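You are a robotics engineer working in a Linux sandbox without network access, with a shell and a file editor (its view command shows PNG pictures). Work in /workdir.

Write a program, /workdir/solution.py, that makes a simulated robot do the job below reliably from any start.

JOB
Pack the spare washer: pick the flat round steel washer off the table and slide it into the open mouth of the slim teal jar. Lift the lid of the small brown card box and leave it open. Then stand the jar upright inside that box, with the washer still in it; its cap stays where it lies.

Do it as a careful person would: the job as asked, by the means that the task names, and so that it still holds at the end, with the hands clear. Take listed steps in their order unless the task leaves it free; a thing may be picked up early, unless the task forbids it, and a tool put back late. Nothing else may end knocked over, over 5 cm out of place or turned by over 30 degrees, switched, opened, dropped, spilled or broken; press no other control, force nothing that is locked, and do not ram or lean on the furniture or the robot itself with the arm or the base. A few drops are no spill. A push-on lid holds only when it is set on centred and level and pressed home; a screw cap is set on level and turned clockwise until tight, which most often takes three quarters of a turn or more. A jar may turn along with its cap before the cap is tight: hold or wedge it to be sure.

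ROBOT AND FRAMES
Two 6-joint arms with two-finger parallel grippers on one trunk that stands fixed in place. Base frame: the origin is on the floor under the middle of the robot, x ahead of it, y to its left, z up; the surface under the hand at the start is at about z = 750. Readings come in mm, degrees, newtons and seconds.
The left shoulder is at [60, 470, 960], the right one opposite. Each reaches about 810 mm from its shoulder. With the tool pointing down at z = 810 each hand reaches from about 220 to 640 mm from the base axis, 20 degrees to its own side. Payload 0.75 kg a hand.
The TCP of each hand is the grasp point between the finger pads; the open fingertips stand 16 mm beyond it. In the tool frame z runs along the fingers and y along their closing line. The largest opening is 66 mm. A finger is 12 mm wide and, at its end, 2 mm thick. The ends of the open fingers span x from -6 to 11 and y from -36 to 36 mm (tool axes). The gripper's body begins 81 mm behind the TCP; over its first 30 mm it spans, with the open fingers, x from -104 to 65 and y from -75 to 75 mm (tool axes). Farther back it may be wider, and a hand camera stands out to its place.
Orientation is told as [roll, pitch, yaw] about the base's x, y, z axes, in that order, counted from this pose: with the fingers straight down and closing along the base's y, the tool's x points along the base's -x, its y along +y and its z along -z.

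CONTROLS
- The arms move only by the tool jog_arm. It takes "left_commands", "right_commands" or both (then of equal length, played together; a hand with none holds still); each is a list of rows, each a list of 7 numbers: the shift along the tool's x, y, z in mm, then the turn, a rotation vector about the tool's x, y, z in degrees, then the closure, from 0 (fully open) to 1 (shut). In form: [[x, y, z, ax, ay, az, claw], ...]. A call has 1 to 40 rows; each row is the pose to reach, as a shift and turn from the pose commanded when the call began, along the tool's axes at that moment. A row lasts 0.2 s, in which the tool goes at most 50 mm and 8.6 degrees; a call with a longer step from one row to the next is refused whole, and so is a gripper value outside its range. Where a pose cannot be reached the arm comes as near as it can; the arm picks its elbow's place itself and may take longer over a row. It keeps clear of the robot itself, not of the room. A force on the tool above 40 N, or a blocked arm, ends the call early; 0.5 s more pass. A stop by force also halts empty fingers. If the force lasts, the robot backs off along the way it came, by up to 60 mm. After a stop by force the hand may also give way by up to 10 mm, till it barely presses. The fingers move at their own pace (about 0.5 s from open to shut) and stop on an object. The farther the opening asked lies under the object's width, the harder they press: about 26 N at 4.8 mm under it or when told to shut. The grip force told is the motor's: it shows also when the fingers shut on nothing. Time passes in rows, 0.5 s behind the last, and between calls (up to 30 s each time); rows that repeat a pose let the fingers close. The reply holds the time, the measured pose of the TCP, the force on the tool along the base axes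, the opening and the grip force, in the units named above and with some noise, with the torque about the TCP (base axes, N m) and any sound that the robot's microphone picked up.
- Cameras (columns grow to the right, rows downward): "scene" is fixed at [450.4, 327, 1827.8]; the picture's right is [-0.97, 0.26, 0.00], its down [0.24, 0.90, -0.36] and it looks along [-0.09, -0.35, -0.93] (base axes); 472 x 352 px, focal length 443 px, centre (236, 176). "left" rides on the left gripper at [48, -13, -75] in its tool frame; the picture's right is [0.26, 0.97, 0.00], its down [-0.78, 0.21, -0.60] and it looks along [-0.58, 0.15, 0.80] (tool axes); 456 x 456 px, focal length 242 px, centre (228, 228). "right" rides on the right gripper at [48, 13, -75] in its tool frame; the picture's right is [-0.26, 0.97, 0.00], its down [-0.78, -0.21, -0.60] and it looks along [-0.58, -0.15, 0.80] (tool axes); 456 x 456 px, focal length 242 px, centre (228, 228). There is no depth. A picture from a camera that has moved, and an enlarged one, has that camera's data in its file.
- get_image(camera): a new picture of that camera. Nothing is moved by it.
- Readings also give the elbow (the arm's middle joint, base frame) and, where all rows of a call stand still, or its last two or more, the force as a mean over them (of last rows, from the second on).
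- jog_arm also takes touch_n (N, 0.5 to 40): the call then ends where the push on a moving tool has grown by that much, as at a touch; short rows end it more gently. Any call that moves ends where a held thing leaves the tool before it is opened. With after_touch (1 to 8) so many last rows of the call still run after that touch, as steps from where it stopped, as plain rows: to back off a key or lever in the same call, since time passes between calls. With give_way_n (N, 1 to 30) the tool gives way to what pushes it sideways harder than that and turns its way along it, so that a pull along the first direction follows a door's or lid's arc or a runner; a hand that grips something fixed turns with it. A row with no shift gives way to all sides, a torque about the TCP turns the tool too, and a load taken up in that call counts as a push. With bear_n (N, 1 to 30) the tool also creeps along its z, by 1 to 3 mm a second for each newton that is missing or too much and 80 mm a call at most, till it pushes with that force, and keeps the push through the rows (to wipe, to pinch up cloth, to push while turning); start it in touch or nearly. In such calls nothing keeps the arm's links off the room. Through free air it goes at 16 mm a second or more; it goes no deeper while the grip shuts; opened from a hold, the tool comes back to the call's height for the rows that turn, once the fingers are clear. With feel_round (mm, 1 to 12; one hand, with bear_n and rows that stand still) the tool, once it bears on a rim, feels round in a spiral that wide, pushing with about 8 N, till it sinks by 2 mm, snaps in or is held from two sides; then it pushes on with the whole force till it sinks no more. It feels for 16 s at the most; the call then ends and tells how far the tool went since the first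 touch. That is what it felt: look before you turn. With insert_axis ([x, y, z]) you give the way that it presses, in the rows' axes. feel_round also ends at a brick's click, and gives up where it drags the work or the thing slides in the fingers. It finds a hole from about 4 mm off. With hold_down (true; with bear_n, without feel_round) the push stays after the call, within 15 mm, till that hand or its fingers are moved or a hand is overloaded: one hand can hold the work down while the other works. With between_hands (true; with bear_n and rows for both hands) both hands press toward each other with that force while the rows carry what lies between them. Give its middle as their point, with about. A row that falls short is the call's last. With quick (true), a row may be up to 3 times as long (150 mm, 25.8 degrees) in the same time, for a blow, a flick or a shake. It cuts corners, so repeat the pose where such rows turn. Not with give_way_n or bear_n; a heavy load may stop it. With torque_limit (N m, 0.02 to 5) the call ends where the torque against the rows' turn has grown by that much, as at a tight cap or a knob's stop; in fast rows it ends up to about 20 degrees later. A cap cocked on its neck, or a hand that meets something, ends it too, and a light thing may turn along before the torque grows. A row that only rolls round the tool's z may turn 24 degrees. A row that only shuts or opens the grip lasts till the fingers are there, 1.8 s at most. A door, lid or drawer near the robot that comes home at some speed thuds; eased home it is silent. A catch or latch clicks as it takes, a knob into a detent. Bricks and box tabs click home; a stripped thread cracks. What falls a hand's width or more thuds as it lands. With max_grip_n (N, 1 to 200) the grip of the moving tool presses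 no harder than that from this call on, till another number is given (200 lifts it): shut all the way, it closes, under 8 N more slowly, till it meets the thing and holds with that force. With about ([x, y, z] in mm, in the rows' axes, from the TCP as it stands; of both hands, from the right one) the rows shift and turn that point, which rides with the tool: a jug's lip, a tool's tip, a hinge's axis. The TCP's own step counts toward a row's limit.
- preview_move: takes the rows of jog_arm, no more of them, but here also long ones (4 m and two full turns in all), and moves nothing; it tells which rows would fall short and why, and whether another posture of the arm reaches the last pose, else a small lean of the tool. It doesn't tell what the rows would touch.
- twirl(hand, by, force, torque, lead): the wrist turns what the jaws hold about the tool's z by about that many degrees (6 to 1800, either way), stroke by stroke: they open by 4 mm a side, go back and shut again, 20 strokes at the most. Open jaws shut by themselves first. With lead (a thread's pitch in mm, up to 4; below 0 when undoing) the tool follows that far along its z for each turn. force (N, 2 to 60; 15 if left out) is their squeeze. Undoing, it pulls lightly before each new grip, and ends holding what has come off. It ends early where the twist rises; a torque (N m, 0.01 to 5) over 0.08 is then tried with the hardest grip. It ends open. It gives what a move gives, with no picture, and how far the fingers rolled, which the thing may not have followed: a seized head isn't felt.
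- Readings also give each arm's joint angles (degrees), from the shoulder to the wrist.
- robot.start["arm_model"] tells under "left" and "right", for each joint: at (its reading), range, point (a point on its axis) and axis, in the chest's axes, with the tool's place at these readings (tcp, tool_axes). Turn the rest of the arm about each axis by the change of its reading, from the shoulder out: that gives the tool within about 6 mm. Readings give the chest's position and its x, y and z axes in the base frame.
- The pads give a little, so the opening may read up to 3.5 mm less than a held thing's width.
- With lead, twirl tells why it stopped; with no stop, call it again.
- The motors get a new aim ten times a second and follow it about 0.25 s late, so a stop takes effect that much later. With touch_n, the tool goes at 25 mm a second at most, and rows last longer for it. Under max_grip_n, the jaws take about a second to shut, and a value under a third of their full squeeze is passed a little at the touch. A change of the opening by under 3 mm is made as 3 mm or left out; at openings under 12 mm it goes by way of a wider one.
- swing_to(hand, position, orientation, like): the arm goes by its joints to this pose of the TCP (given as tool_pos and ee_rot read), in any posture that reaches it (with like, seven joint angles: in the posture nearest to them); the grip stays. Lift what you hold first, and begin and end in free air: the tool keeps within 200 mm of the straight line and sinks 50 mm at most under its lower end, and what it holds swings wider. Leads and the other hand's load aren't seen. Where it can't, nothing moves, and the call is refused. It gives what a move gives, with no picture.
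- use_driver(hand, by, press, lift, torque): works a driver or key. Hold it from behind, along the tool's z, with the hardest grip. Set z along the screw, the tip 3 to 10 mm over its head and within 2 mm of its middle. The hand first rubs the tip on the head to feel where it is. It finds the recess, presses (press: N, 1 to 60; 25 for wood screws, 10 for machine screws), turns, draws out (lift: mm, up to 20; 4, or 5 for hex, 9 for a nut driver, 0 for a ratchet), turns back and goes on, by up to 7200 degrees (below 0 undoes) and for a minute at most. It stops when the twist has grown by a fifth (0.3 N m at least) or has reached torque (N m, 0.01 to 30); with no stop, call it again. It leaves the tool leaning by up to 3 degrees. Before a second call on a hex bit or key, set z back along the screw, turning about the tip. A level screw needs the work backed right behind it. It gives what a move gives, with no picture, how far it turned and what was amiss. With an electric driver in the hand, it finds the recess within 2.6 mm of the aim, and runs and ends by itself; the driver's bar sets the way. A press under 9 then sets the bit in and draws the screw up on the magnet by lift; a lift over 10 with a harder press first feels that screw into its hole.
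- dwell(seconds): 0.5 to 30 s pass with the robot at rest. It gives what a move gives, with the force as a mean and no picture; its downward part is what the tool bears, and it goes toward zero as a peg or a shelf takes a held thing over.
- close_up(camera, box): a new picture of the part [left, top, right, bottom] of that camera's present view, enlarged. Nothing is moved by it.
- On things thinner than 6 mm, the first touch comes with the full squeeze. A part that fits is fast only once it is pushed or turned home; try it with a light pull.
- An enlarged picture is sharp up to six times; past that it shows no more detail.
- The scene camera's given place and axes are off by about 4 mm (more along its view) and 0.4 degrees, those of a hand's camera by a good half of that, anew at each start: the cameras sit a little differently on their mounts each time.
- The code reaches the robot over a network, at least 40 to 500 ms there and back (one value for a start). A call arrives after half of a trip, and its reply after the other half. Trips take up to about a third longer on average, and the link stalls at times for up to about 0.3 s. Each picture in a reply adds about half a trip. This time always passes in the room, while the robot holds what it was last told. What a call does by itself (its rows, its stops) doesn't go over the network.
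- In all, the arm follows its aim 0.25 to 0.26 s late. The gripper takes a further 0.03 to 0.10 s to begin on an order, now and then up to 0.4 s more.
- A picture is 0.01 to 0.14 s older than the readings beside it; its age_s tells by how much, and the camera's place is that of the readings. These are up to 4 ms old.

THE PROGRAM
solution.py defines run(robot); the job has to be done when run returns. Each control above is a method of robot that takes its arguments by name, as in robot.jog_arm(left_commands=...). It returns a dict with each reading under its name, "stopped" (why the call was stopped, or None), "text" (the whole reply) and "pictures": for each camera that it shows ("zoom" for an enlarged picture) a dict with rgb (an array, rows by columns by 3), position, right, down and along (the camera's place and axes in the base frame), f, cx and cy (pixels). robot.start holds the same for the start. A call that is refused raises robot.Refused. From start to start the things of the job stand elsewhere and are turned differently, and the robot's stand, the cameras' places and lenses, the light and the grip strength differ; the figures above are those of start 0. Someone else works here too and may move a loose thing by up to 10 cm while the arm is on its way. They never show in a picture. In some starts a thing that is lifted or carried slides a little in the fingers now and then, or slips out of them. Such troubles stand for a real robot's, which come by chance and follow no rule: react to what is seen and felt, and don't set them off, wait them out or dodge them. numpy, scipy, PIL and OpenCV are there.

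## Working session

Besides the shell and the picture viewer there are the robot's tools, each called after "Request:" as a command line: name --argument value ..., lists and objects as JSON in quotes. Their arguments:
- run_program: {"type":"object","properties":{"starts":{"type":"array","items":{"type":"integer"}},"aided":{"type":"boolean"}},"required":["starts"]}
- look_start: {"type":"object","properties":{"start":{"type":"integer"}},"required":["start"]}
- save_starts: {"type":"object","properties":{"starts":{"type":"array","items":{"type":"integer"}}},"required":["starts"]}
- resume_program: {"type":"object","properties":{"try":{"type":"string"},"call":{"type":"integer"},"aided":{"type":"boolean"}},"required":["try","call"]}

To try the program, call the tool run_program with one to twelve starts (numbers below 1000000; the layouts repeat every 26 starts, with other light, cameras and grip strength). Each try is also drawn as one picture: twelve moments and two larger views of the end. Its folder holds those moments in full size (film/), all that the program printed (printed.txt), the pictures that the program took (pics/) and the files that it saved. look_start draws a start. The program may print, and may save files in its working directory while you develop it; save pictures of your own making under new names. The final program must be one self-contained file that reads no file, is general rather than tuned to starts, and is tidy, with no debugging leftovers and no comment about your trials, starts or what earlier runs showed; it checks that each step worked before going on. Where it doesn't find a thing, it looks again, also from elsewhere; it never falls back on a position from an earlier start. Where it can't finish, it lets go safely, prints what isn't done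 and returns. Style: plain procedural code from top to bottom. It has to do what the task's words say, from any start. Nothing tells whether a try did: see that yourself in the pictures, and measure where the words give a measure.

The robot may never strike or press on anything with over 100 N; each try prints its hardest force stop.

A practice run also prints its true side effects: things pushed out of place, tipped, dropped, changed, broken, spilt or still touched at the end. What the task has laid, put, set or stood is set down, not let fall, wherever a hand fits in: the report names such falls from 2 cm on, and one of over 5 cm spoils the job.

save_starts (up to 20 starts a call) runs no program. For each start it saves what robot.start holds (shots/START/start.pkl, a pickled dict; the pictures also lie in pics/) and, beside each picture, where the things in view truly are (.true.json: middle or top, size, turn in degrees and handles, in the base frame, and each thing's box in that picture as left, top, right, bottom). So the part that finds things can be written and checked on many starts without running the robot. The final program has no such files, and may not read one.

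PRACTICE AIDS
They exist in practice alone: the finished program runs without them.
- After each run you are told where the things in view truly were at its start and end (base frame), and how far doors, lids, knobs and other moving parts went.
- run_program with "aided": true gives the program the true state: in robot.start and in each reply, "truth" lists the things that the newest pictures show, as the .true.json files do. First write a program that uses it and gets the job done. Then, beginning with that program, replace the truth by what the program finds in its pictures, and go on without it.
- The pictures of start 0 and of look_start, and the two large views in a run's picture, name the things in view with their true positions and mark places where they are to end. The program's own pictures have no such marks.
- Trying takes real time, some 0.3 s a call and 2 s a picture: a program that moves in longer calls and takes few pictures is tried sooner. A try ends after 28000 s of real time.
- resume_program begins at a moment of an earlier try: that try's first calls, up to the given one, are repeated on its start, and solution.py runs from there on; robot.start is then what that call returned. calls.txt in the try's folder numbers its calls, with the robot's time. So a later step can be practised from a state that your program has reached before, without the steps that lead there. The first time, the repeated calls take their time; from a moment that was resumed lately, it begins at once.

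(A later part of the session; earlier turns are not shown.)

```bash
cd /workdir; cat src/c_arm.py src/d_look.py
```

```text
# ---------------------------------------------------------------- the arm's geometry

def shoulder_of(hand):
    return np.array([60.0, -470.0 * SIDE[hand], 960.0])


def arm_points(hand, joints):
    """The elbow, the wrist and the tool's pose at these joint angles."""
    waist, shoulder, elbow, forearm, wrist, roll = joints
    upper = rot_z(SIDE[hand] * waist) @ rot_y(shoulder)
    lower = upper @ rot_y(elbow)
    tool = lower @ rot_z(SIDE[hand] * forearm) @ rot_y(wrist) @ rot_z(SIDE[hand] * roll)
    at_elbow = shoulder_of(hand) + upper @ [ELBOW_OFFSET, 0, UPPER_ARM]
    at_wrist = at_elbow + FOREARM * lower[:, 2]
    return at_elbow, at_wrist, (at_wrist + WRIST_TO_TCP * tool[:, 2], tool)


def tool_at(hand, joints):
    return arm_points(hand, joints)[2]


def joints_for(hand, pose):
    """The joint angles for a tool pose, with the wrist bent downward; None if it is too far."""
    to_wrist = pose[0] - WRIST_TO_TCP * pose[1][:, 2] - shoulder_of(hand)
    upper, crank = np.hypot(UPPER_ARM, ELBOW_OFFSET), np.arctan2(ELBOW_OFFSET, UPPER_ARM)
    cosine = (to_wrist @ to_wrist - upper ** 2 - FOREARM ** 2) / (2 * upper * FOREARM)
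    if abs(cosine) > 1:
        return None
    bend = np.arccos(cosine)
    rise = np.arctan2(np.hypot(*to_wrist[:2]), to_wrist[2])
    shoulder = np.degrees(rise - np.arctan2(FOREARM * np.sin(bend), upper + FOREARM * cosine) - crank)
    elbow, waist = np.degrees(bend + crank), heading(to_wrist)
    rest = (rot_z(waist) @ rot_y(shoulder + elbow)).T @ pose[1]
    forearm, roll = heading(rest[:, 2]), heading([-rest[2, 0], rest[2, 1]])
    return np.array([SIDE[hand] * waist, shoulder, elbow, SIDE[hand] * forearm, tilt_of(rest), SIDE[hand] * roll])


def room_in(postures):
    """How well postures keep clear of the joints' ends, a stretched elbow and a straight wrist: 0 barely, 1.5 amply."""
    if any(joints is None for joints in postures):
        return -1.0
    joints = np.array(postures)
    _, _, elbow, forearm, wrist, _ = joints.T
    ends = np.minimum(joints - JOINT_LOW, JOINT_HIGH - joints).min(1)
    return np.min([ends / 8, (elbow - 17) / 28, (wrist - 4) / 10, (125 - abs(forearm)) / 20])


def cheapest(options, *rooms):
    """The best of options that come as (cost, ...), where want of room by any of the measures in rooms costs too."""
    best, least = None, np.inf
    for cost, *option in sorted(options, key=lambda option: option[0]):
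        if cost >= least:
            break
        room = 1.5
        for measure in rooms:
            room = min(room, measure(*option))
            if room < 0.3 or cost + 100 * (1.5 - room) ** 2 >= least:
                break
        else:
            best, least = option, cost + 100 * (1.5 - room) ** 2
            kept = room  # DEV
    best and print("chosen", [o for o in best if np.ndim(o) == 0], round(kept, 2))  # DEV
    return best


def strain(joints):
    """How far a posture is from an easy one."""
    return np.linalg.norm((joints - [0.0, 0.0, 90.0, 0.0, 60.0, 0.0]) * [0.2, 0.0, 0.5, 1.0, 0.5, 0.7])


def motor_lead(hand, joints, directions):
    """How far each motor's aim has to lead the joint for it to come to rest there."""
    _, wrist, (tcp, _) = arm_points(hand, joints)
    lever = np.linalg.norm((0.75 * wrist + 0.25 * tcp - shoulder_of(hand))[:2])
    rising = np.array([0.17, -0.15, 0.0, 0.12, 0.23, 0.2])
    falling = np.array([-0.17, -0.1 - 0.0053 * lever, -0.62, -0.08, -0.28, -0.2])
    return (rising + falling) / 2 + directions * (rising - falling) / 2


def hand_down(yaw, pitch=0.0):
    """Fingers down and closing level, then swung by pitch toward the heading yaw."""
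    return rot_z(yaw) @ rot_y(-pitch) @ TOOL_DOWN


def arm_balls(hand, pose, opening=FULL_OPENING, joints=None):
    """Balls (x, y, z, radius) that cover the hand and the forearm."""
    half = opening / 2
    balls = [[-68, 0, -104, 42], [42, 0, -88, 26], [0, 0, -110, 48], [0, 0, -155, 48], [0, 0, -200, 45]]
    for side in (-1, 1):
        balls += [[3, side * (half + 3), 10, 7], [2, side * (half + 7), -6, 11], [0, side * (half + 12), -26, 18],
                  [0, side * (half + 18), -58, 27], [-15, side * 52, -98, 28], [15, side * 52, -98, 28]]
    balls = np.array(balls, float)
    balls[:, :3] = placed(pose, balls[:, :3])
    if joints is not None:
        elbow, wrist, _ = arm_points(hand, joints)
        balls = np.vstack([balls, [[*(wrist + share * (elbow - wrist)), 42] for share in (0.2, 0.4, 0.6, 0.8, 1.0)]])
    return balls


def gap_to_jar(balls, jar):
    local = seen_from(jar, balls[:, :3])
    radial = np.hypot(local[:, 0], local[:, 1]) - JAR_R
    axial = abs(local[:, 2] - JAR_H / 2) - JAR_H / 2
    outside = np.hypot(np.maximum(radial, 0), np.maximum(axial, 0))
    return (outside + np.minimum(np.maximum(radial, axial), 0) - balls[:, 3]).min()


def gap_to_box(balls, box):
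    hinge = placed(box, [-BOX_X, 0, BOX_H]), box[1] @ rot_y(-box[2])
    gaps = []
    for pose, middle, half in ((box, [0, 0, BOX_H / 2], [BOX_X, BOX_Y, BOX_H / 2]),
                               (hinge, [LID_LENGTH / 2, 0, 0], [LID_LENGTH / 2, BOX_Y, CARD])):
        beyond = np.maximum(abs(seen_from(pose, balls[:, :3]) - middle) - half, 0)
        gaps.append((np.linalg.norm(beyond, axis=1) - balls[:, 3]).min())
    return min(gaps)


def gap_to_balls(balls, others):
    apart = np.linalg.norm(balls[:, None, :3] - others[None, :, :3], axis=-1)
    return (apart - balls[:, None, 3] - others[None, :, 3]).min()


# ---------------------------------------------------------------- moving an arm
# The state is one dict: the robot, its last readings, what is known of the things, and for
# each hand its motors' aim, its camera's mount and the error of its readings.

def other(hand):
    return "left" if hand == "right" else "right"


def read_pose(state, hand):
    readings = state["readings"]
    rotation = Rotation.from_euler("xyz", readings[hand + "_ee_rot"], degrees=True).as_matrix() @ TOOL_DOWN
    return np.array(readings[hand + "_tool_pos"], float), rotation


def read_joints(state, hand):
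    told = np.delete(np.array(state["readings"][hand + "_joint angles"], float), 2)
    finer = joints_for(hand, read_pose(state, hand))
    return finer if finer is not None and abs(finer - told).max() < 0.4 else told


def opening_of(state, hand):
    return state["readings"][hand + "_opening"]


def hand_pose(state, hand):
    """Where the tool really is, as far as the last look tells."""
    position, rotation = read_pose(state, hand)
    return position + state[hand]["shift"], state[hand]["twist"] @ rotation


def joints_to_reach(state, hand, pose):
    return joints_for(hand, (pose[0] - state[hand]["shift"], state[hand]["twist"].T @ pose[1]))


def postures_for(state, hand, poses):
    return [joints_to_reach(state, hand, pose) for pose in poses]


def pose_at_joints(state, hand, joints):
    position, rotation = tool_at(hand, joints)
    return position + state[hand]["shift"], state[hand]["twist"] @ rotation


def run_rows(state, hand, aims):
    """Sends motor aims as the rows of one call."""
    arm = state[hand]
    origin = tool_at(hand, arm["aim"])
    rows = []
    for aim in aims:
        position, rotation = tool_at(hand, aim)
        row = [*seen_from(origin, position), *turn_vector(origin[1].T @ rotation), arm["claw"]]
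        rows.append([float(value) for value in row])
    state["readings"] = state["robot"].jog_arm(**{hand + "_commands": rows})
    arm["aim"] = aims[-1]
    if state["readings"]["stopped"]:
        joints = read_joints(state, hand)
        arm["aim"], arm["directions"] = joints + 0.6 * motor_lead(hand, joints, 0), np.zeros(6)
    return state["readings"]["stopped"]


def play(state, hand, postures, gently):
    """Goes through these postures, one a row, leading each motor by its friction.

    The shoulder overshoots if its lead changes sides at once, so gently takes some rows for that.
    """
    arm = state[hand]
    last, aims = read_joints(state, hand), [arm["aim"]]
    for joints in postures:
        old_lead = motor_lead(hand, last, arm["directions"])
        arm["directions"] = np.clip(arm["directions"] + (joints - last) / 0.06, -1, 1)
        lead = motor_lead(hand, joints, arm["directions"])
        if gently and abs(lead - old_lead)[1] > 0.4:
            aims += [last + lead + (old_lead - lead) * 0.6 ** k for k in range(1, 7)]
        a, b = tool_at(hand, aims[-1]), tool_at(hand, joints + lead)
        count = 1 + int(max(np.linalg.norm(b[0] - a[0]) / 46, np.linalg.norm(turn_vector(a[1].T @ b[1])) / 8.2))
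        aims += list(np.linspace(aims[-1], joints + lead, count + 1)[1:])
        last = joints
    stopped = None
    for first in range(1, len(aims), 40):
        stopped = stopped or run_rows(state, hand, aims[first:first + 40])
    joints = read_joints(state, hand)
    likely_aim = joints + motor_lead(hand, joints, arm["directions"])
    arm["aim"] = arm["aim"] + 0.7 * (abs(arm["directions"]) == 1) * (likely_aim - arm["aim"])
    return stopped


def follow(state, hand, postures, gently=True):
    """Plays postures; returns why the arm stopped, if it did.

    A stretched arm reads its own friction as a force, so there it takes the way up again after such a stop.
    """
    for _ in range(6):
        stopped = play(state, hand, postures, gently)
        joints = read_joints(state, hand)
        if not stopped or "force" not in stopped or joints[2] > 70:
            break
        postures = postures[np.argmin(np.linalg.norm(postures - joints, axis=1)):]
    return stopped


def poses_between(start, end, speed):
    swing = turn_vector(end[1] @ start[1].T)
    count = 1 + int(max(np.linalg.norm(end[0] - start[0]), 5 * np.linalg.norm(swing)) / (0.2 * speed))
    return [(start[0] + share * (end[0] - start[0]), turn(share * swing) @ start[1])
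            for share in np.arange(1, count + 1) / count]


def glide(state, hand, poses, speed=60.0):
    """Moves the tool in straight lines through these poses, at a speed in mm a second."""
    path = [hand_pose(state, hand)]
    for pose in poses:
        path += poses_between(path[-1], pose, speed)
    postures = postures_for(state, hand, path[1:])
    if room_in(postures) < 0:
        raise Trouble("the %s hand cannot reach there" % hand)
    return follow(state, hand, postures)


def touch_down(state, hand, poses, speed):
    """Goes through poses that lie a little beyond what the tool meets, then takes that push off again."""
    if not glide(state, hand, poses, speed):
        arm, joints = state[hand], read_joints(state, hand)
        short = joints_to_reach(state, hand, poses[-1]) - joints
        run_rows(state, hand, [arm["aim"] - 0.7 * short] * 2)
        arm["aim"] = joints + motor_lead(hand, joints, arm["directions"]) + 0.3 * short


def nudge(state, hand, point, shift):
    """Shifts a point that rides with the tool by a few mm, sparing the joints with the most friction."""
    joints = read_joints(state, hand)
    ease = np.array([1.0, 0.0, 0.5, 1.0, 1.0, 0.3])
    slopes = np.array([placed(tool_at(hand, joints + step), point) - placed(tool_at(hand, joints), point)
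                       for step in np.diag(ease) / 100]) * 100 * MISS_WEIGHTS
    step = ease * (slopes @ np.linalg.solve(slopes.T @ slopes + 0.3 * np.eye(3), shift * MISS_WEIGHTS))
    return follow(state, hand, [joints + share * step for share in (0.3, 0.7, 1.0)])


def miss_of(state, hand, pose, point=(0, 0, TIP_Z)):
    """By how much a point that rides with the tool misses its place in a pose; height counts less."""
    return np.linalg.norm((placed(pose, point) - placed(hand_pose(state, hand), point)) * MISS_WEIGHTS)


def settle(state, hand, pose, tolerance=2.0, speed=60.0, point=(0, 0, TIP_Z)):
    """Goes to a pose and corrects what the soft joints leave over, at a point that rides with the tool."""
    for _ in range(5):
        now = hand_pose(state, hand)
        shift = placed(pose, point) - placed(now, point)
        if np.linalg.norm(shift) > 6 or np.linalg.norm(turn_vector(pose[1] @ now[1].T)) > 1.8:
            stopped = glide(state, hand, [pose], speed)
        elif miss_of(state, hand, pose, point) > tolerance:
            stopped = nudge(state, hand, point, shift)
        else:
            return
        print("      settle", hand, shift, "->", placed(pose, point) - placed(hand_pose(state, hand), point), turn_vector(pose[1] @ hand_pose(state, hand)[1].T))  # DEV
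        if stopped:
            raise Trouble("the %s hand has met something" % hand)


def set_fingers(state, hand, opening):
    """Opens or shuts the fingers with the arm at rest, anew if a force halts them; returns their opening."""
    state[hand]["claw"] = float(np.clip(1 - opening / FULL_OPENING, 0, 1))
    for _ in range(3):
        if not run_rows(state, hand, [state[hand]["aim"]] * 5):
            break
    return opening_of(state, hand)


def shut_on(state, hand, width, thing):
    """Shuts the fingers and checks that they hold something of this width."""
    opening = set_fingers(state, hand, 0)
    print("shut on", thing, opening)  # DEV
    if abs(opening - width) > 6:
        set_fingers(state, hand, width + 18)
        raise Trouble("the fingers did not catch the %s" % thing)


def clearance(state, hand, joints, table=True):
    """The least gap between an arm in this posture and the table, the things and the other arm."""
    balls = arm_balls(hand, pose_at_joints(state, hand, joints), opening_of(state, hand), joints)
    rest = arm_balls(other(hand), hand_pose(state, other(hand)), joints=read_joints(state, other(hand)))
    rest = np.vstack([rest, *state[other(hand)]["reserved"]])
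    ground = np.where(balls[:, 1] + balls[:, 3] > WORK_AREA[1][1], TABLE + CLUTTER_H, TABLE if table else 0.0)
    gaps = [(balls[:, 2] - balls[:, 3] - ground).min(), gap_to_balls(balls, rest) - 20]
    gaps += [gap_to_balls(balls, np.array([[*cap, TABLE, np.hypot(CAP_R, CAP_H)]])) for cap in state["caps"]]
    if state["jar"] is not None:
        gaps.append(gap_to_jar(balls, state["jar"]))
    if state["box"] is not None:
        gaps.append(gap_to_box(balls, state["box"]))
    return min(gaps)


def postures_between(hand, start, end, speed):
    poses = [tool_at(hand, start + share * (end - start)) for share in np.linspace(0, 1, 7)]
    longest = max(max(np.linalg.norm(b[0] - a[0]), 5 * np.linalg.norm(turn_vector(a[1].T @ b[1])))
                  for a, b in zip(poses, poses[1:]))
    count = 1 + int(6 * longest / (0.2 * speed))
    return [start + (end - start) * (k + 1) / count for k in range(count)]


def raised(hand, joints, height):
    """The posture with the shoulder drawn back till the fingers are at this height."""
    joints = joints.copy()
    while tool_at(hand, joints)[0][2] < height and joints[1] > -60:
        joints[1] -= 2.0
    return joints


def way_between(state, hand, start, goal, speed, wanted):
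    """The lowest way between two postures that keeps a wanted gap, else the clearest; returns its gap and its postures."""
    best = -np.inf, []
    for height in (0, 900, 1030, 1100, 1200):
        stops = [start, raised(hand, start, height), raised(hand, goal, height), goal]
        path = [joints for a, b in zip(stops, stops[1:]) if (a != b).any() for joints in postures_between(hand, a, b, speed)]
        gap = min([clearance(state, hand, joints) for joints in path], default=wanted)
        best = (gap, path) if gap > best[0] else best
        if gap >= wanted:
            break
    return best


def way_to(state, hand, goal, speed=180.0):
    """Postures that lead to a goal, over or round the things if the direct way is not clear; None if none is."""
    start = read_joints(state, hand)
    wanted = min(45.0, clearance(state, hand, start) - 3, clearance(state, hand, goal) - 3)
    gap, path = way_between(state, hand, start, goal, speed, wanted)
    if gap < wanted:
        gaps, paths = zip(*(way_between(state, hand, a, b, speed, wanted) for a, b in ((start, PARKED), (PARKED, goal))))
        if min(gaps) > gap + 10 * (gap > 20):
            gap, path = min(gaps), paths[0] + paths[1]
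    return path if gap >= min(wanted, 8.0) else None


def travel(state, hand, goal, speed=180.0):
    """Goes to a posture by the joints."""
    path = way_to(state, hand, goal, speed)
    if path is None:
        raise Trouble("the %s arm has no clear way" % hand)
    if path and follow(state, hand, path, gently=False):
        raise Trouble("the %s arm was stopped on its way" % hand)


def park(state, hand):
    """Takes an arm out of the scene camera's way: up and to its side, or with a load to where that came from."""
    goal = state[hand]["loaded_at"] if holds(state, hand) else PARKED
    if abs(read_joints(state, hand) - goal).max() > 15:
        travel(state, hand, goal)


def new_state(robot):
    state = {"robot": robot, "readings": robot.start, "washer": None, "jar": None, "box": None, "caps": [],
             "held": None, "attempt": 0}
    for hand in SIDE:
        pose, camera = read_pose(state, hand), make_view(robot.start["pictures"][hand])
        joints = read_joints(state, hand)
        state[hand] = {"aim": joints + motor_lead(hand, joints, 0), "directions": np.zeros(6), "claw": 0.0,
                       "shift": np.zeros(3), "twist": np.eye(3), "calibrated": False, "reserved": [],
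                       "camera": dict(camera, eye=seen_from(pose, camera["eye"]), axes=camera["axes"] @ pose[1])}
    state["scene"] = {"camera": make_view(robot.start["pictures"]["scene"])}
    return state


def holds(state, hand):
    """Whether the fingers are told to shut and stand apart on something."""
    return state[hand]["claw"] == 1.0 and opening_of(state, hand) > 12


# ---------------------------------------------------------------- looking

OUTLINES = {"washer": washer_outline, "jar": jar_outline, "box": box_outline}
LEAST_SHARE = {"washer": 0.6, "jar": 0.5, "box": 0.6}
EDGE_REACH = {"washer": 3.0, "jar": 8.0, "box": 8.0}
FINDERS = {"washer": washer_places, "jar": jar_places, "box": box_places}


def corners_of(thing, pose):
    """Points of the base frame whose hull covers a thing."""
    if thing == "box":
        return placed(pose, np.concatenate(box_parts(pose[2])))
    radius, height = (JAR_R, JAR_H) if thing == "jar" else (WASHER_R, WASHER_H)
    return placed(pose, np.concatenate([circle(radius, z, np.arange(0, 360, 20.0))[0] for z in (0.0, height)]))


def camera_now(state, name):
    """The whole view of a camera as it stands now, without a new picture."""
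    camera = state[name]["camera"]
    if name == "scene":
        return camera
    pose = hand_pose(state, name)
    return dict(camera, eye=placed(pose, camera["eye"]), axes=camera["axes"] @ pose[1].T)


def finger_corners(opening):
    corners = np.vstack([FINGER_OUTLINE, FINGER_ROOT]) - [0, (FULL_OPENING - opening) / 2, 0]
    return [corners * [1, side, 1] for side in (-1, 1)]


def take_view(state, name, around=None, margin=0.0):
    """A new view from a camera, enlarged round some points if they are given."""
    camera = camera_now(state, name)
    size = np.array(camera["hidden"].shape[::-1], float)
    share = 1.0
    if around is not None:
        pixels = np.clip(project(camera, around), 0, size)
        pad = margin * camera["f"] / np.linalg.norm(np.mean(around, 0) - camera["eye"])
        share = max(((np.ptp(pixels, axis=0) + 2 * pad) / size).max(), 1 / 6)
    if share > 0.9:
        picture = state["robot"].get_image(camera=name)["pictures"][name]
    else:
        middle = np.clip((pixels.min(0) + pixels.max(0)) / 2, share * size / 2, size - share * size / 2)
        frame = [int(round(value)) for value in (*(middle - share * size / 2), *(middle + share * size / 2))]
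        picture = state["robot"].close_up(camera=name, box=frame)["pictures"]["zoom"]
    view = make_view(picture, camera["eye"], camera["axes"])
    if name != "scene":
        pose = hand_pose(state, name)
        for finger in finger_corners(opening_of(state, name)):
            hide(view, placed(pose, finger), int(1 + view["f"] / (100 if state[name]["calibrated"] else 20)))
        if holds(state, name):
            hide(view, placed(pose, circle(WASHER_R + 2, TIP_Z, np.arange(0, 360, 30.0))[0] + [TIP_X, 0, 0]))
    return view


def calibrate_camera(state, hand):
    """Finds a hand camera's true mount from the outline of the open fingers."""
    arm = state[hand]
    if arm["calibrated"] or opening_of(state, hand) < FULL_OPENING - 1:
        return
    camera = arm["camera"]
    view = make_view(state["robot"].get_image(camera=hand)["pictures"][hand], camera["eye"], camera["axes"])
    fingers, share = align(view, finger_outline, (np.zeros(3), np.eye(3)), camera["eye"],
                           [3, 3, 3, 0.25, 0.25, 0.25], search=7, reach=3)
    if share > 0.85:
        arm["camera"] = dict(camera, eye=seen_from(fingers, camera["eye"]), axes=camera["axes"] @ fingers[1])
        arm["calibrated"] = True


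def carried_over(pose, old, new):
    """A pose after the move that takes the pose old to the pose new."""
    return placed(new, seen_from(old, pose[0])), new[1] @ old[1].T @ pose[1], *pose[2:]


def correct_hand(state, hand, thing, seen):
    """Takes the difference between where a thing seems to be and where it is as the hand's error.

    What is too much for that is put down to the thing: it has been moved.
    """
    position, rotation = read_pose(state, hand)
    known, arm = state[thing], state[hand]
    true = carried_over(hand_pose(state, hand), seen, known)
    yaw = turn_vector(true[1] @ rotation.T)[2]
    moved = known[0], rot_z(np.clip(yaw, -7, 7) - yaw) @ known[1]
    shift = (carried_over(true, known, moved)[0] - position) * [1, 1, 0]
    moved = moved[0] - shift * max(0.0, 1 - 22 / max(np.linalg.norm(shift), 1)), moved[1], *seen[2:]
    true = carried_over(true, known, moved)
    arm["shift"], arm["twist"], state[thing] = true[0] - position, true[1] @ rotation.T, moved
    print("        error", hand, thing, arm["shift"], turn_vector(arm["twist"]), "tool", rotation.T @ turn_vector(arm["twist"]), "d", round(np.linalg.norm(position - known[0])), read_joints(state, hand).round())  # DEV


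def fix_on(state, hand, thing, first=False):
    """Corrects the hand's pose from a close view of a thing; returns that view."""
    calibrate_camera(state, hand)
    known, tcp = state[thing], hand_pose(state, hand)[0]
    doubt = (22 + 0.1 * np.linalg.norm(known[0] - tcp)) if first else 10.0
    view = take_view(state, hand, corners_of(thing, known), doubt)
    tilt = 3.0 if first else 1.5
    spread = [doubt / 2] * 3 + [tilt, tilt, tilt * (thing == "box"), 2.0 * (thing == "box" and known[2] > 0)]
    seen, share = align(view, OUTLINES[thing], known, tcp, spread, doubt, EDGE_REACH[thing])
    note(view, thing, known, seen, share, "fix " + hand)  # DEV
    if share < LEAST_SHARE[thing]:
        raise Trouble("the %s is not where it was seen" % thing)
    correct_hand(state, hand, thing, seen)
    return view


def settle_on(state, hand, thing, pose, tolerance=2.0, speed=60.0):
    """Goes to a pose beside a thing and corrects it till a look confirms it."""
    start = state[thing]
    for _ in range(3):
        settle(state, hand, carried_over(pose, start, state[thing]), 0.7 * tolerance, speed)
        fix_on(state, hand, thing)
        miss = miss_of(state, hand, carried_over(pose, start, state[thing]))
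        if miss < tolerance:
            break
    if miss > tolerance + 2.5:
        raise Trouble("the %s hand does not get to its place at the %s" % (hand, thing))


def posture_to_look(state, hand, eyes, target, sights=(2.0,), shown=None):
    """The easiest clear posture with the hand's camera at one of the eyes, which come as (cost, place).

    The target is seen ahead of the fingers (sight 2), between their tips (0) or further back.
    The points in shown have to be in the picture and clear of the fingers.
    The more attempts have failed, the less the costs count, so that the next look is from elsewhere.
    """
    camera, options = dict(state[hand]["camera"], hidden=np.pad(state[hand]["camera"]["hidden"][15:-15, 15:-15], 15, constant_values=1)), []
    for finger in finger_corners(FULL_OPENING):
        hide(camera, finger, 6)
    dice = np.random.default_rng(state["attempt"])
    eyes = [(cost + 8 * state["attempt"] * dice.random(), eye) for cost, eye in eyes]
    for sight in sights:
        line = frame_along(camera["axes"][2] + [0, 0, sight])
        for cost, eye in eyes:
            for spin in range(0, 360, 20):
                rotation = frame_along(target - eye) @ rot_z(spin) @ line.T
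                pose = eye - rotation @ camera["eye"], rotation
                if shown is not None and not in_sight(camera, project(camera, seen_from(pose, shown))).all():
                    continue
                joints = joints_to_reach(state, hand, pose)
                if room_in([joints]) > 1:
                    options.append((cost + strain(joints) / 4, joints))
    ranked = (joints for _, joints in sorted(options, key=lambda option: option[0]))
    clear = (joints for joints in ranked if clearance(state, hand, joints) > 30)
    return next((joints for joints in islice(clear, 30) if way_to(state, hand, joints) is not None), None)


def go_to_look(state, hands, eyes, target, **options):
    """Takes the first of these hands that can get the view to its place; returns that hand."""
    for hand in hands:
        joints = posture_to_look(state, hand, eyes, target, **options)
        if joints is not None:
            travel(state, hand, joints)
            return hand
        park(state, hand)
    raise Trouble("no camera can get a view")


def eye_at(target, azimuth, elevation, distance):
    return target + rot_z(azimuth) @ rot_y(-elevation) @ [distance, 0, 0]


# ---------------------------------------------------------------- searching

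def likely_poses(state, thing, place):
    """Poses in which a thing may stand at a place, each with how unlikely it is after what was last seen."""
    if thing != "box":
        return [(on_table(place), 0.0)]
    if state["box"] is None:
        return [((*on_table(place, yaw), 0.0), 0.0) for yaw in range(0, 360, 20)]
    yaw, lid = heading(state["box"][1][:, 0]), state["box"][2]
    return [((*on_table(place, yaw + turned), angle), abs(turned) / 600 + 0.1 * (angle != lid))
            for turned in sorted(range(-160, 181, 20), key=abs) for angle in dict.fromkeys((lid, 0.0, 60.0, 120.0))]


def search_view(state, name, thing, least=0.6):
    """Looks for a thing anywhere in a camera's view and checks each likely place close up."""
    tilt, is_box = 0.4 if name == "scene" else 3.0, thing == "box"
    best, best_score = None, least
    for place in FINDERS[thing](take_view(state, name)):
        guesses = likely_poses(state, thing, place)
        view = take_view(state, name, corners_of(thing, guesses[0][0]), 50 if is_box else 15)
        for guess, doubt in guesses:
            if 1 - doubt <= best_score:
                continue
            spread = [20, 20, 3 * tilt, tilt, tilt, 12, 8 * any(guess[2:])]
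            pose, share = align(view, OUTLINES[thing], guess, guess[0], spread, 30 if is_box else 10, EDGE_REACH[thing], 1)
            score = share - doubt - (hollow_doubt(view, pose) if is_box else 0)
            if score > best_score:
                best, best_score = (*on_table(pose[0], heading(pose[1][:, 0])), *guess[2:]), score
                kept = view, thing, guess, pose, share, "search " + name  # DEV
        if best_score > 0.75:
            break
    best and note(*kept)  # DEV
    return best


def free_hands(state):
    return [hand for hand in SIDE if not holds(state, hand)]


def find_from_above(state, thing):
    """Looks for a thing with the scene camera, if need be with the arms out of its way."""
    found = search_view(state, "scene", thing, 0.75)
    if found is None:
        for hand in SIDE:
            park(state, hand)
        found = search_view(state, "scene", thing)
    if found is not None:
        state[thing] = found
    return found is not None


def find_with_hands(state, thing):
    """Looks over the table with the hands' cameras."""
    for x, y in ((330, -220), (560, -220), (400, 20), (620, 20), (360, 260), (600, 260)):
        target = np.array([x, y, TABLE])
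        eyes = [(90 - elevation, eye_at(target, azimuth, elevation, 400))
                for elevation in (80, 65, 50) for azimuth in range(120, 241, 30)]
        try:
            hand = go_to_look(state, free_hands(state), eyes, target)
        except Trouble:
            continue
        found = search_view(state, hand, thing)
        park(state, hand)
        if found is not None:
            state[thing] = found
            return
    raise Trouble("the %s is nowhere to be seen" % thing)


def find(state, thing):
    if not find_from_above(state, thing):
        find_with_hands(state, thing)


def find_jar_and_cap(state):
    """Finds the jar, and whatever else may be its cap, which is only to be kept clear of."""
    find(state, "jar")
    view = take_view(state, "scene")
    hide(view, corners_of("jar", state["jar"]))
    state["caps"] = cap_places(view)
    print("caps", state["caps"])  # DEV
```

```bash
cd /workdir; cat src/e_washer.py src/f_lid.py
```

```text
# ---------------------------------------------------------------- the washer

def tips_at(point, rotation, tip_x=TIP_X):
    """The tool's pose with the middle between the fingertips at a point."""
    return point - rotation @ [tip_x, 0, TIP_Z], rotation


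def plan_reach(state, hands, thing, heights, pitches):
    """The hand and its rotation that reach these heights over a thing's foot most steeply and keep clear."""
    point, others = state[thing][0], dict(state, **{thing: None})
    options = [(100 * hands.index(hand) + abs(swing) + 3 * pitch + abs(spin) / 3, hand,
                swing, pitch, spin,  # DEV
                hand_down(heading(point - shoulder_of(hand)) + swing + spin, pitch))
               for hand in hands for swing in range(-60, 61, 20) for pitch in pitches
               for spin in ((0,) if pitch else range(-120, 121, 30))]

    def postures(hand, rotation):
        return postures_for(state, hand, [tips_at(point + height * UP, rotation) for height in heights])

    plan = cheapest(options, lambda hand, *way: room_in(postures(hand, way[-1])),
                    lambda hand, *way: min(clearance(others, hand, joints, False) for joints in postures(hand, way[-1])) / 25)
    if plan is None:
        raise Trouble("no hand can reach the %s" % thing)
    return plan[0], plan[-1]


def pick_up_washer(state):
    """Pinches the washer by its rim, with the fingertips on the table."""
    hand, rotation = plan_reach(state, ["right", "left"], "washer", (110, 50, -4), range(0, 51, 5))
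    low_corner = TIP_X + min(3.5, -20 * rotation[2, 0])

    def over(height):
        return tips_at(state["washer"][0] + height * UP, rotation, low_corner)

    travel(state, hand, joints_to_reach(state, hand, over(110)))
    fix_on(state, hand, "washer", first=True)
    settle(state, hand, over(50), 3.0)
    fix_on(state, hand, "washer")
    set_fingers(state, hand, 42)
    for _ in range(3):
        settle_on(state, hand, "washer", over(10), 2.0)
        touch_down(state, hand, [over(-4)], 20)
        fix_on(state, hand, "washer")
        miss = placed(hand_pose(state, hand), [low_corner, 0, TIP_Z]) - state["washer"][0]
        print("washer miss", miss @ rot_z(heading(rotation[:, 1]) - 90), state["readings"][hand + "_contact_force"])  # DEV
        if abs(miss @ np.cross(UP, rotation[:, 1])) < 2.0 and abs(miss @ rotation[:, 1]) < 6 and miss[2] < 2.0:
            break
    shut_on(state, hand, 2 * WASHER_R, "washer")
    state[hand]["loaded_at"] = joints_to_reach(state, hand, over(30))
    glide(state, hand, [over(30)], 30)
    if not holds(state, hand):
        raise Trouble("the washer slipped out of the fingers")


def lay_washer_back(state, hand):
    travel(state, hand, state[hand]["loaded_at"], 120)
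    position, rotation = hand_pose(state, hand)
    glide(state, hand, [(position - 30 * UP, rotation)], 20)
    set_fingers(state, hand, 42)


def slide_washer_in(state, hand):
    """Lowers the washer into the jar's mouth and lets it go there."""
    _, rotation = plan_reach(state, [hand], "jar", JAR_H + np.array([60, 25, -5]), range(20, 86, 5))

    def over(height):
        return tips_at(state["jar"][0] + (JAR_H + height) * UP, rotation)

    travel(state, hand, joints_to_reach(state, hand, over(60)), 120)
    fix_on(state, hand, "jar", first=True)
    settle_on(state, hand, "jar", over(25), 2.5)
    glide(state, hand, [over(np.interp(tilt_of(-rotation), [35, 85], [-4, 10]))], 30)
    if not holds(state, hand):
        raise Trouble("the washer slipped out of the fingers")
    set_fingers(state, hand, 32)
    glide(state, hand, [over(60)])
    set_fingers(state, hand, FULL_OPENING)


def washer_in_jar(state):
    """Looks down into the jar."""
    mouth = state["jar"][0] + JAR_H * UP
    hand = go_to_look(state, ["right", "left"], [(0, mouth + 145 * UP)], mouth, sights=(2.0, 0.0, -0.5))
    fix_on(state, hand, "jar", first=True)
    position, rotation = hand_pose(state, hand)
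    aside = (state["jar"][0] - camera_now(state, hand)["eye"]) * [1, 1, 0]
    settle(state, hand, (position + aside, rotation))
    fix_on(state, hand, "jar")
    view = take_view(state, hand, placed(state["jar"], circle(JAR_R, 0.0, np.arange(0, 360, 45.0))[0]), 5)
    note(view, "jar", state["jar"], state["jar"], 0, "inside")  # DEV
    return washer_on_floor(view, state["jar"])


def put_washer_in_jar(state):
    find_jar_and_cap(state)
    if state["box"] is None:
        find(state, "box")
    if len(free_hands(state)) == 2:
        if not find_from_above(state, "washer"):
            if washer_in_jar(state):
                return
            find_with_hands(state, "washer")
        pick_up_washer(state)
    slide_washer_in(state, next(hand for hand in SIDE if holds(state, hand)))
    if not washer_in_jar(state):
        raise Trouble("the washer is not seen in the jar")


# ---------------------------------------------------------------- the lid

LID_AJAR, LID_ENOUGH, LID_GOAL = 15.0, 110.0, 124.0


def view_box(state, hands):
    """Takes a camera to where it sees a long wall of the box from aslant; returns its hand."""
    box = state["box"]
    middle = box[0] + BOX_H * UP
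    eyes = [(abs(abs(aside) - 25) / 3 + abs(distance - 300) / 20, eye_at(middle, heading(box[1][:, 0]) + wall + aside, 40, distance))
            for wall in (0, 180) for aside in range(-60, 61, 12) for distance in (240, 300, 380)]
    clear = [(cost, eye) for cost, eye in eyes
             if gap_to_jar(np.column_stack([np.linspace(eye, middle, 12), np.linspace(10, 60, 12)]), state["jar"]) > 0]
    return go_to_look(state, hands, clear, middle, shown=np.vstack([corners_of("box", (*box[:2], angle)) for angle in (0, 110)]))


def turned_round(box):
    """The shut box the other way round under the same lid."""
    return placed(box, [LID_LENGTH - 2 * BOX_X, 0, 0]), rot_z(180) @ box[1], 0.0


def shows_label(view, box):
    """Whether the long wall of the shut box that faces a view bears the white label, as its front does."""
    facing = np.sign(seen_from(box, view["eye"])[0])
    wall = [[[facing * BOX_X, y, z] for y in range(-20, 21, 4)] for z in range(10, 27, 4)]
    lid = [[[x, y, BOX_H] for y in range(-40, 41, 10)] for x in range(-20, 21, 10)]
    wall, lid = (np.median(sample(view["maps"], project(view, placed(box, part))) @ WARM) for part in (wall, lid))
    print("label", wall, lid)  # DEV
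    return wall < lid - 0.2


def inspect_box(state, hands):
    """Measures the lid's angle in a hand's view, and settles which way the box faces if it is shut."""
    hand = view_box(state, hands)
    box, tcp = state["box"], hand_pose(state, hand)[0]
    view = take_view(state, hand, np.vstack([corners_of("box", (*box[:2], angle)) for angle in (0, 70, LID_OPEN)]), 45)

    def fit(guess):
        return guess, *align(view, box_outline, guess, tcp, [20, 20, 20, 3, 3, 5, 10 * (guess[2] > 0)], 45, 9, tries=2)

    def evidence(fitted):
        """The outline's points on edges less those off them, and a little for agreeing with the view from above."""
        _, pose, on_edges = fitted
        count = in_sight(view, outline_in_view(view, box_outline, pose)[1]).sum()
        return count * (2 * (on_edges - hollow_doubt(view, pose)) - 1) + 20 * (abs(pose[2] - box[2]) < 25)

    guesses = [(*box[:2], angle) for angle in range(0, int(LID_OPEN), 15)] + [turned_round(box)]
    box, seen, share = max(map(fit, guesses), key=evidence)
    note(view, "box", box, seen, share, "inspect")  # DEV
    if seen[2] < 5:
        seen = *seen[:2], 0.0
        if shows_label(view, seen) != (seen_from(seen, view["eye"])[0] > 0):
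            box, seen, share = fit(turned_round(box))
            note(view, "box", box, seen, share, "turned")  # DEV
    if share < 0.78 - 0.02 * state["attempt"]:
        raise Trouble("the box is not where it was seen")
    state["box"] = box
    correct_hand(state, hand, "box", seen)


def hook_rotation(azimuth, lean, tilt, side):
    """The hand leaning back toward an azimuth and tilted aside, with the finger on this side as the lower one."""
    y, _, z = (rot_z(azimuth) @ rot_y(lean) @ rot_x(tilt) * [side, 1, -1]).T
    return np.stack([np.cross(y, z), y, z], 1)


def hook_path(box, hand, azimuth, lean, more_lean, tilt, side):
    """Poses in which one open finger hooks under the lid's overhang and swings the lid up.

    The point of the finger that meets the lid follows the lid's arc, so the box is not dragged.
    The azimuth counts from the box's front; from aside the finger takes the lid's corner and only sets it ajar.
    The poses are: two to look from, the entry, those along the arc, and one clear of the lid.
    """
    rotation, across = hook_rotation(azimuth, lean, tilt, side), np.sign(azimuth) * (BOX_Y - 12)
    face = np.array([[TIP_X + x + widening * back, side * (FULL_OPENING / 2 + 0.085 * back), TIP_Z - back]
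                     for back in np.arange(40.0 if azimuth else 14.0) for x, widening in ((-5.1, -0.34), (5.2, 0.2))])
    tip = face[np.argmin(face @ rotation[2])]
    face = (face - tip) @ rotation.T + [0, across, 0]
    face = face[abs(face[:, 1]) < BOX_Y + 1]
    inset = BOX_X + 1.5 - face[:, 0].min()
    under = face[face[:, 0] + inset < LID_LENGTH - BOX_X]
    contact = under[np.argmax(under[:, 2])]
    to_tip, radius = [0, across, 0] - contact, BOX_X + inset + contact[0] if azimuth else LID_LENGTH
    tip_meets_lid = 85 - lean
    arc = [(lid_point(radius, contact[1], 0, angle) + rot_y(-max(0, angle - tip_meets_lid)) @ to_tip,
            hook_rotation(azimuth, lean + more_lean * (angle / LID_OPEN) ** 2, tilt, side))
           for angle in np.linspace(max(box[2] - 10, -4.0), *((34.0, 5) if azimuth else (LID_GOAL, 14)))]
    inward, back = unit(seen_from(box, shoulder_of(hand)) * [1, 1, 0]), unit(rotation[:, 2] * [0, -1, -1])
    before = [(arc[0][0] + [12, 0, 0] + offset, arc[0][1])
              for offset in (115 * back + 20 * rotation[:, 0] + 30 * inward, 35 * back, 0)]
    after = [(arc[-1][0] + offset, arc[-1][1]) for offset in ([20, 0, 0], [20, 0, 0] - 35 * arc[-1][1][:, 2])]
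    return [(placed(box, point - rotation @ tip), box[1] @ rotation) for point, rotation in before + arc + after]


def plan_hook(state):
    """The hand and the way to hook the lid that come most from its front and keep clear."""
    box, ways = state["box"], []
    least_lean = 24 if box[2] < LID_AJAR else max(0, 36 - int(box[2]))
    for lean, more_lean, side in product(range(least_lean, 61, 6), (0, 24), (-1, 1)):
        ways += [(abs(tilt) / 2 + 1.5 * abs(lean - 42) + more_lean / 2, 0, lean, more_lean, tilt, side)
                 for tilt in range(-50, 51, 10)]
        ways += [(100 + abs(azimuth) / 2 + abs(lean - 54), azimuth, lean, 0, 0, side)
                 for azimuth in (-105, -90, -75, -60, 60, 75, 90, 105) if box[2] < LID_AJAR and lean >= 30 and not more_lean]
    options = [(cost + 30 * (hand == "right") + 8 * state["attempt"] * np.sin(k * state["attempt"]), hand, *way)
               for hand in SIDE for k, (cost, *way) in enumerate(ways) if np.linalg.norm(box[0] - shoulder_of(hand)) < 880]

    def postures(hand, *way):
        return postures_for(state, hand, hook_path(box, hand, *way))

    def room_to_move(*option):
        path = postures(*option)
        room = room_in(path)
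        return min(room, (200 - abs(path[2][5])) / 70) if room > 0 and abs(np.diff(path, axis=0)).max() < 60 else -1

    plan = cheapest(options, room_to_move,
                    lambda hand, *way: min(clearance(dict(state, box=None), hand, joints) for joints in postures(hand, *way)) / 15)
    if plan is None:
        raise Trouble("no hand can reach under the lid")
    return plan


def swing_lid_up(state):
    hand, *way = plan_hook(state)
    travel(state, hand, joints_to_reach(state, hand, hook_path(state["box"], hand, *way)[0]))
    fix_on(state, hand, "box", first=True)
    settle(state, hand, hook_path(state["box"], hand, *way)[1], 3.0)
    fix_on(state, hand, "box")
    settle_on(state, hand, "box", hook_path(state["box"], hand, *way)[2], 2.0, 40)
    path = hook_path(state["box"], hand, *way)
    settle(state, hand, path[3], 1.8, 20)
    glide(state, hand, path[4:], 35)
    state["box"] = *state["box"][:2], 34.0 if way[0] else LID_GOAL
    return hand


def open_lid(state):
    """Swings the lid up, in several goes if need be.  After failed attempts a lid just past upright will do."""
    hands = ["left", "right"]
    find_jar_and_cap(state)
    for swings_left in (2, 1, 0):
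        find(state, "box")
        inspect_box(state, hands)
        print("lid", state["box"][2], true_box())  # DEV
        if state["box"][2] >= LID_ENOUGH - 2 * state["attempt"]:
            return
        if swings_left:
            hand = swing_lid_up(state)
            hands = [hand, other(hand)]
            back_off(state)
    raise Trouble("the lid stands at only %.0f degrees" % state["box"][2])
```

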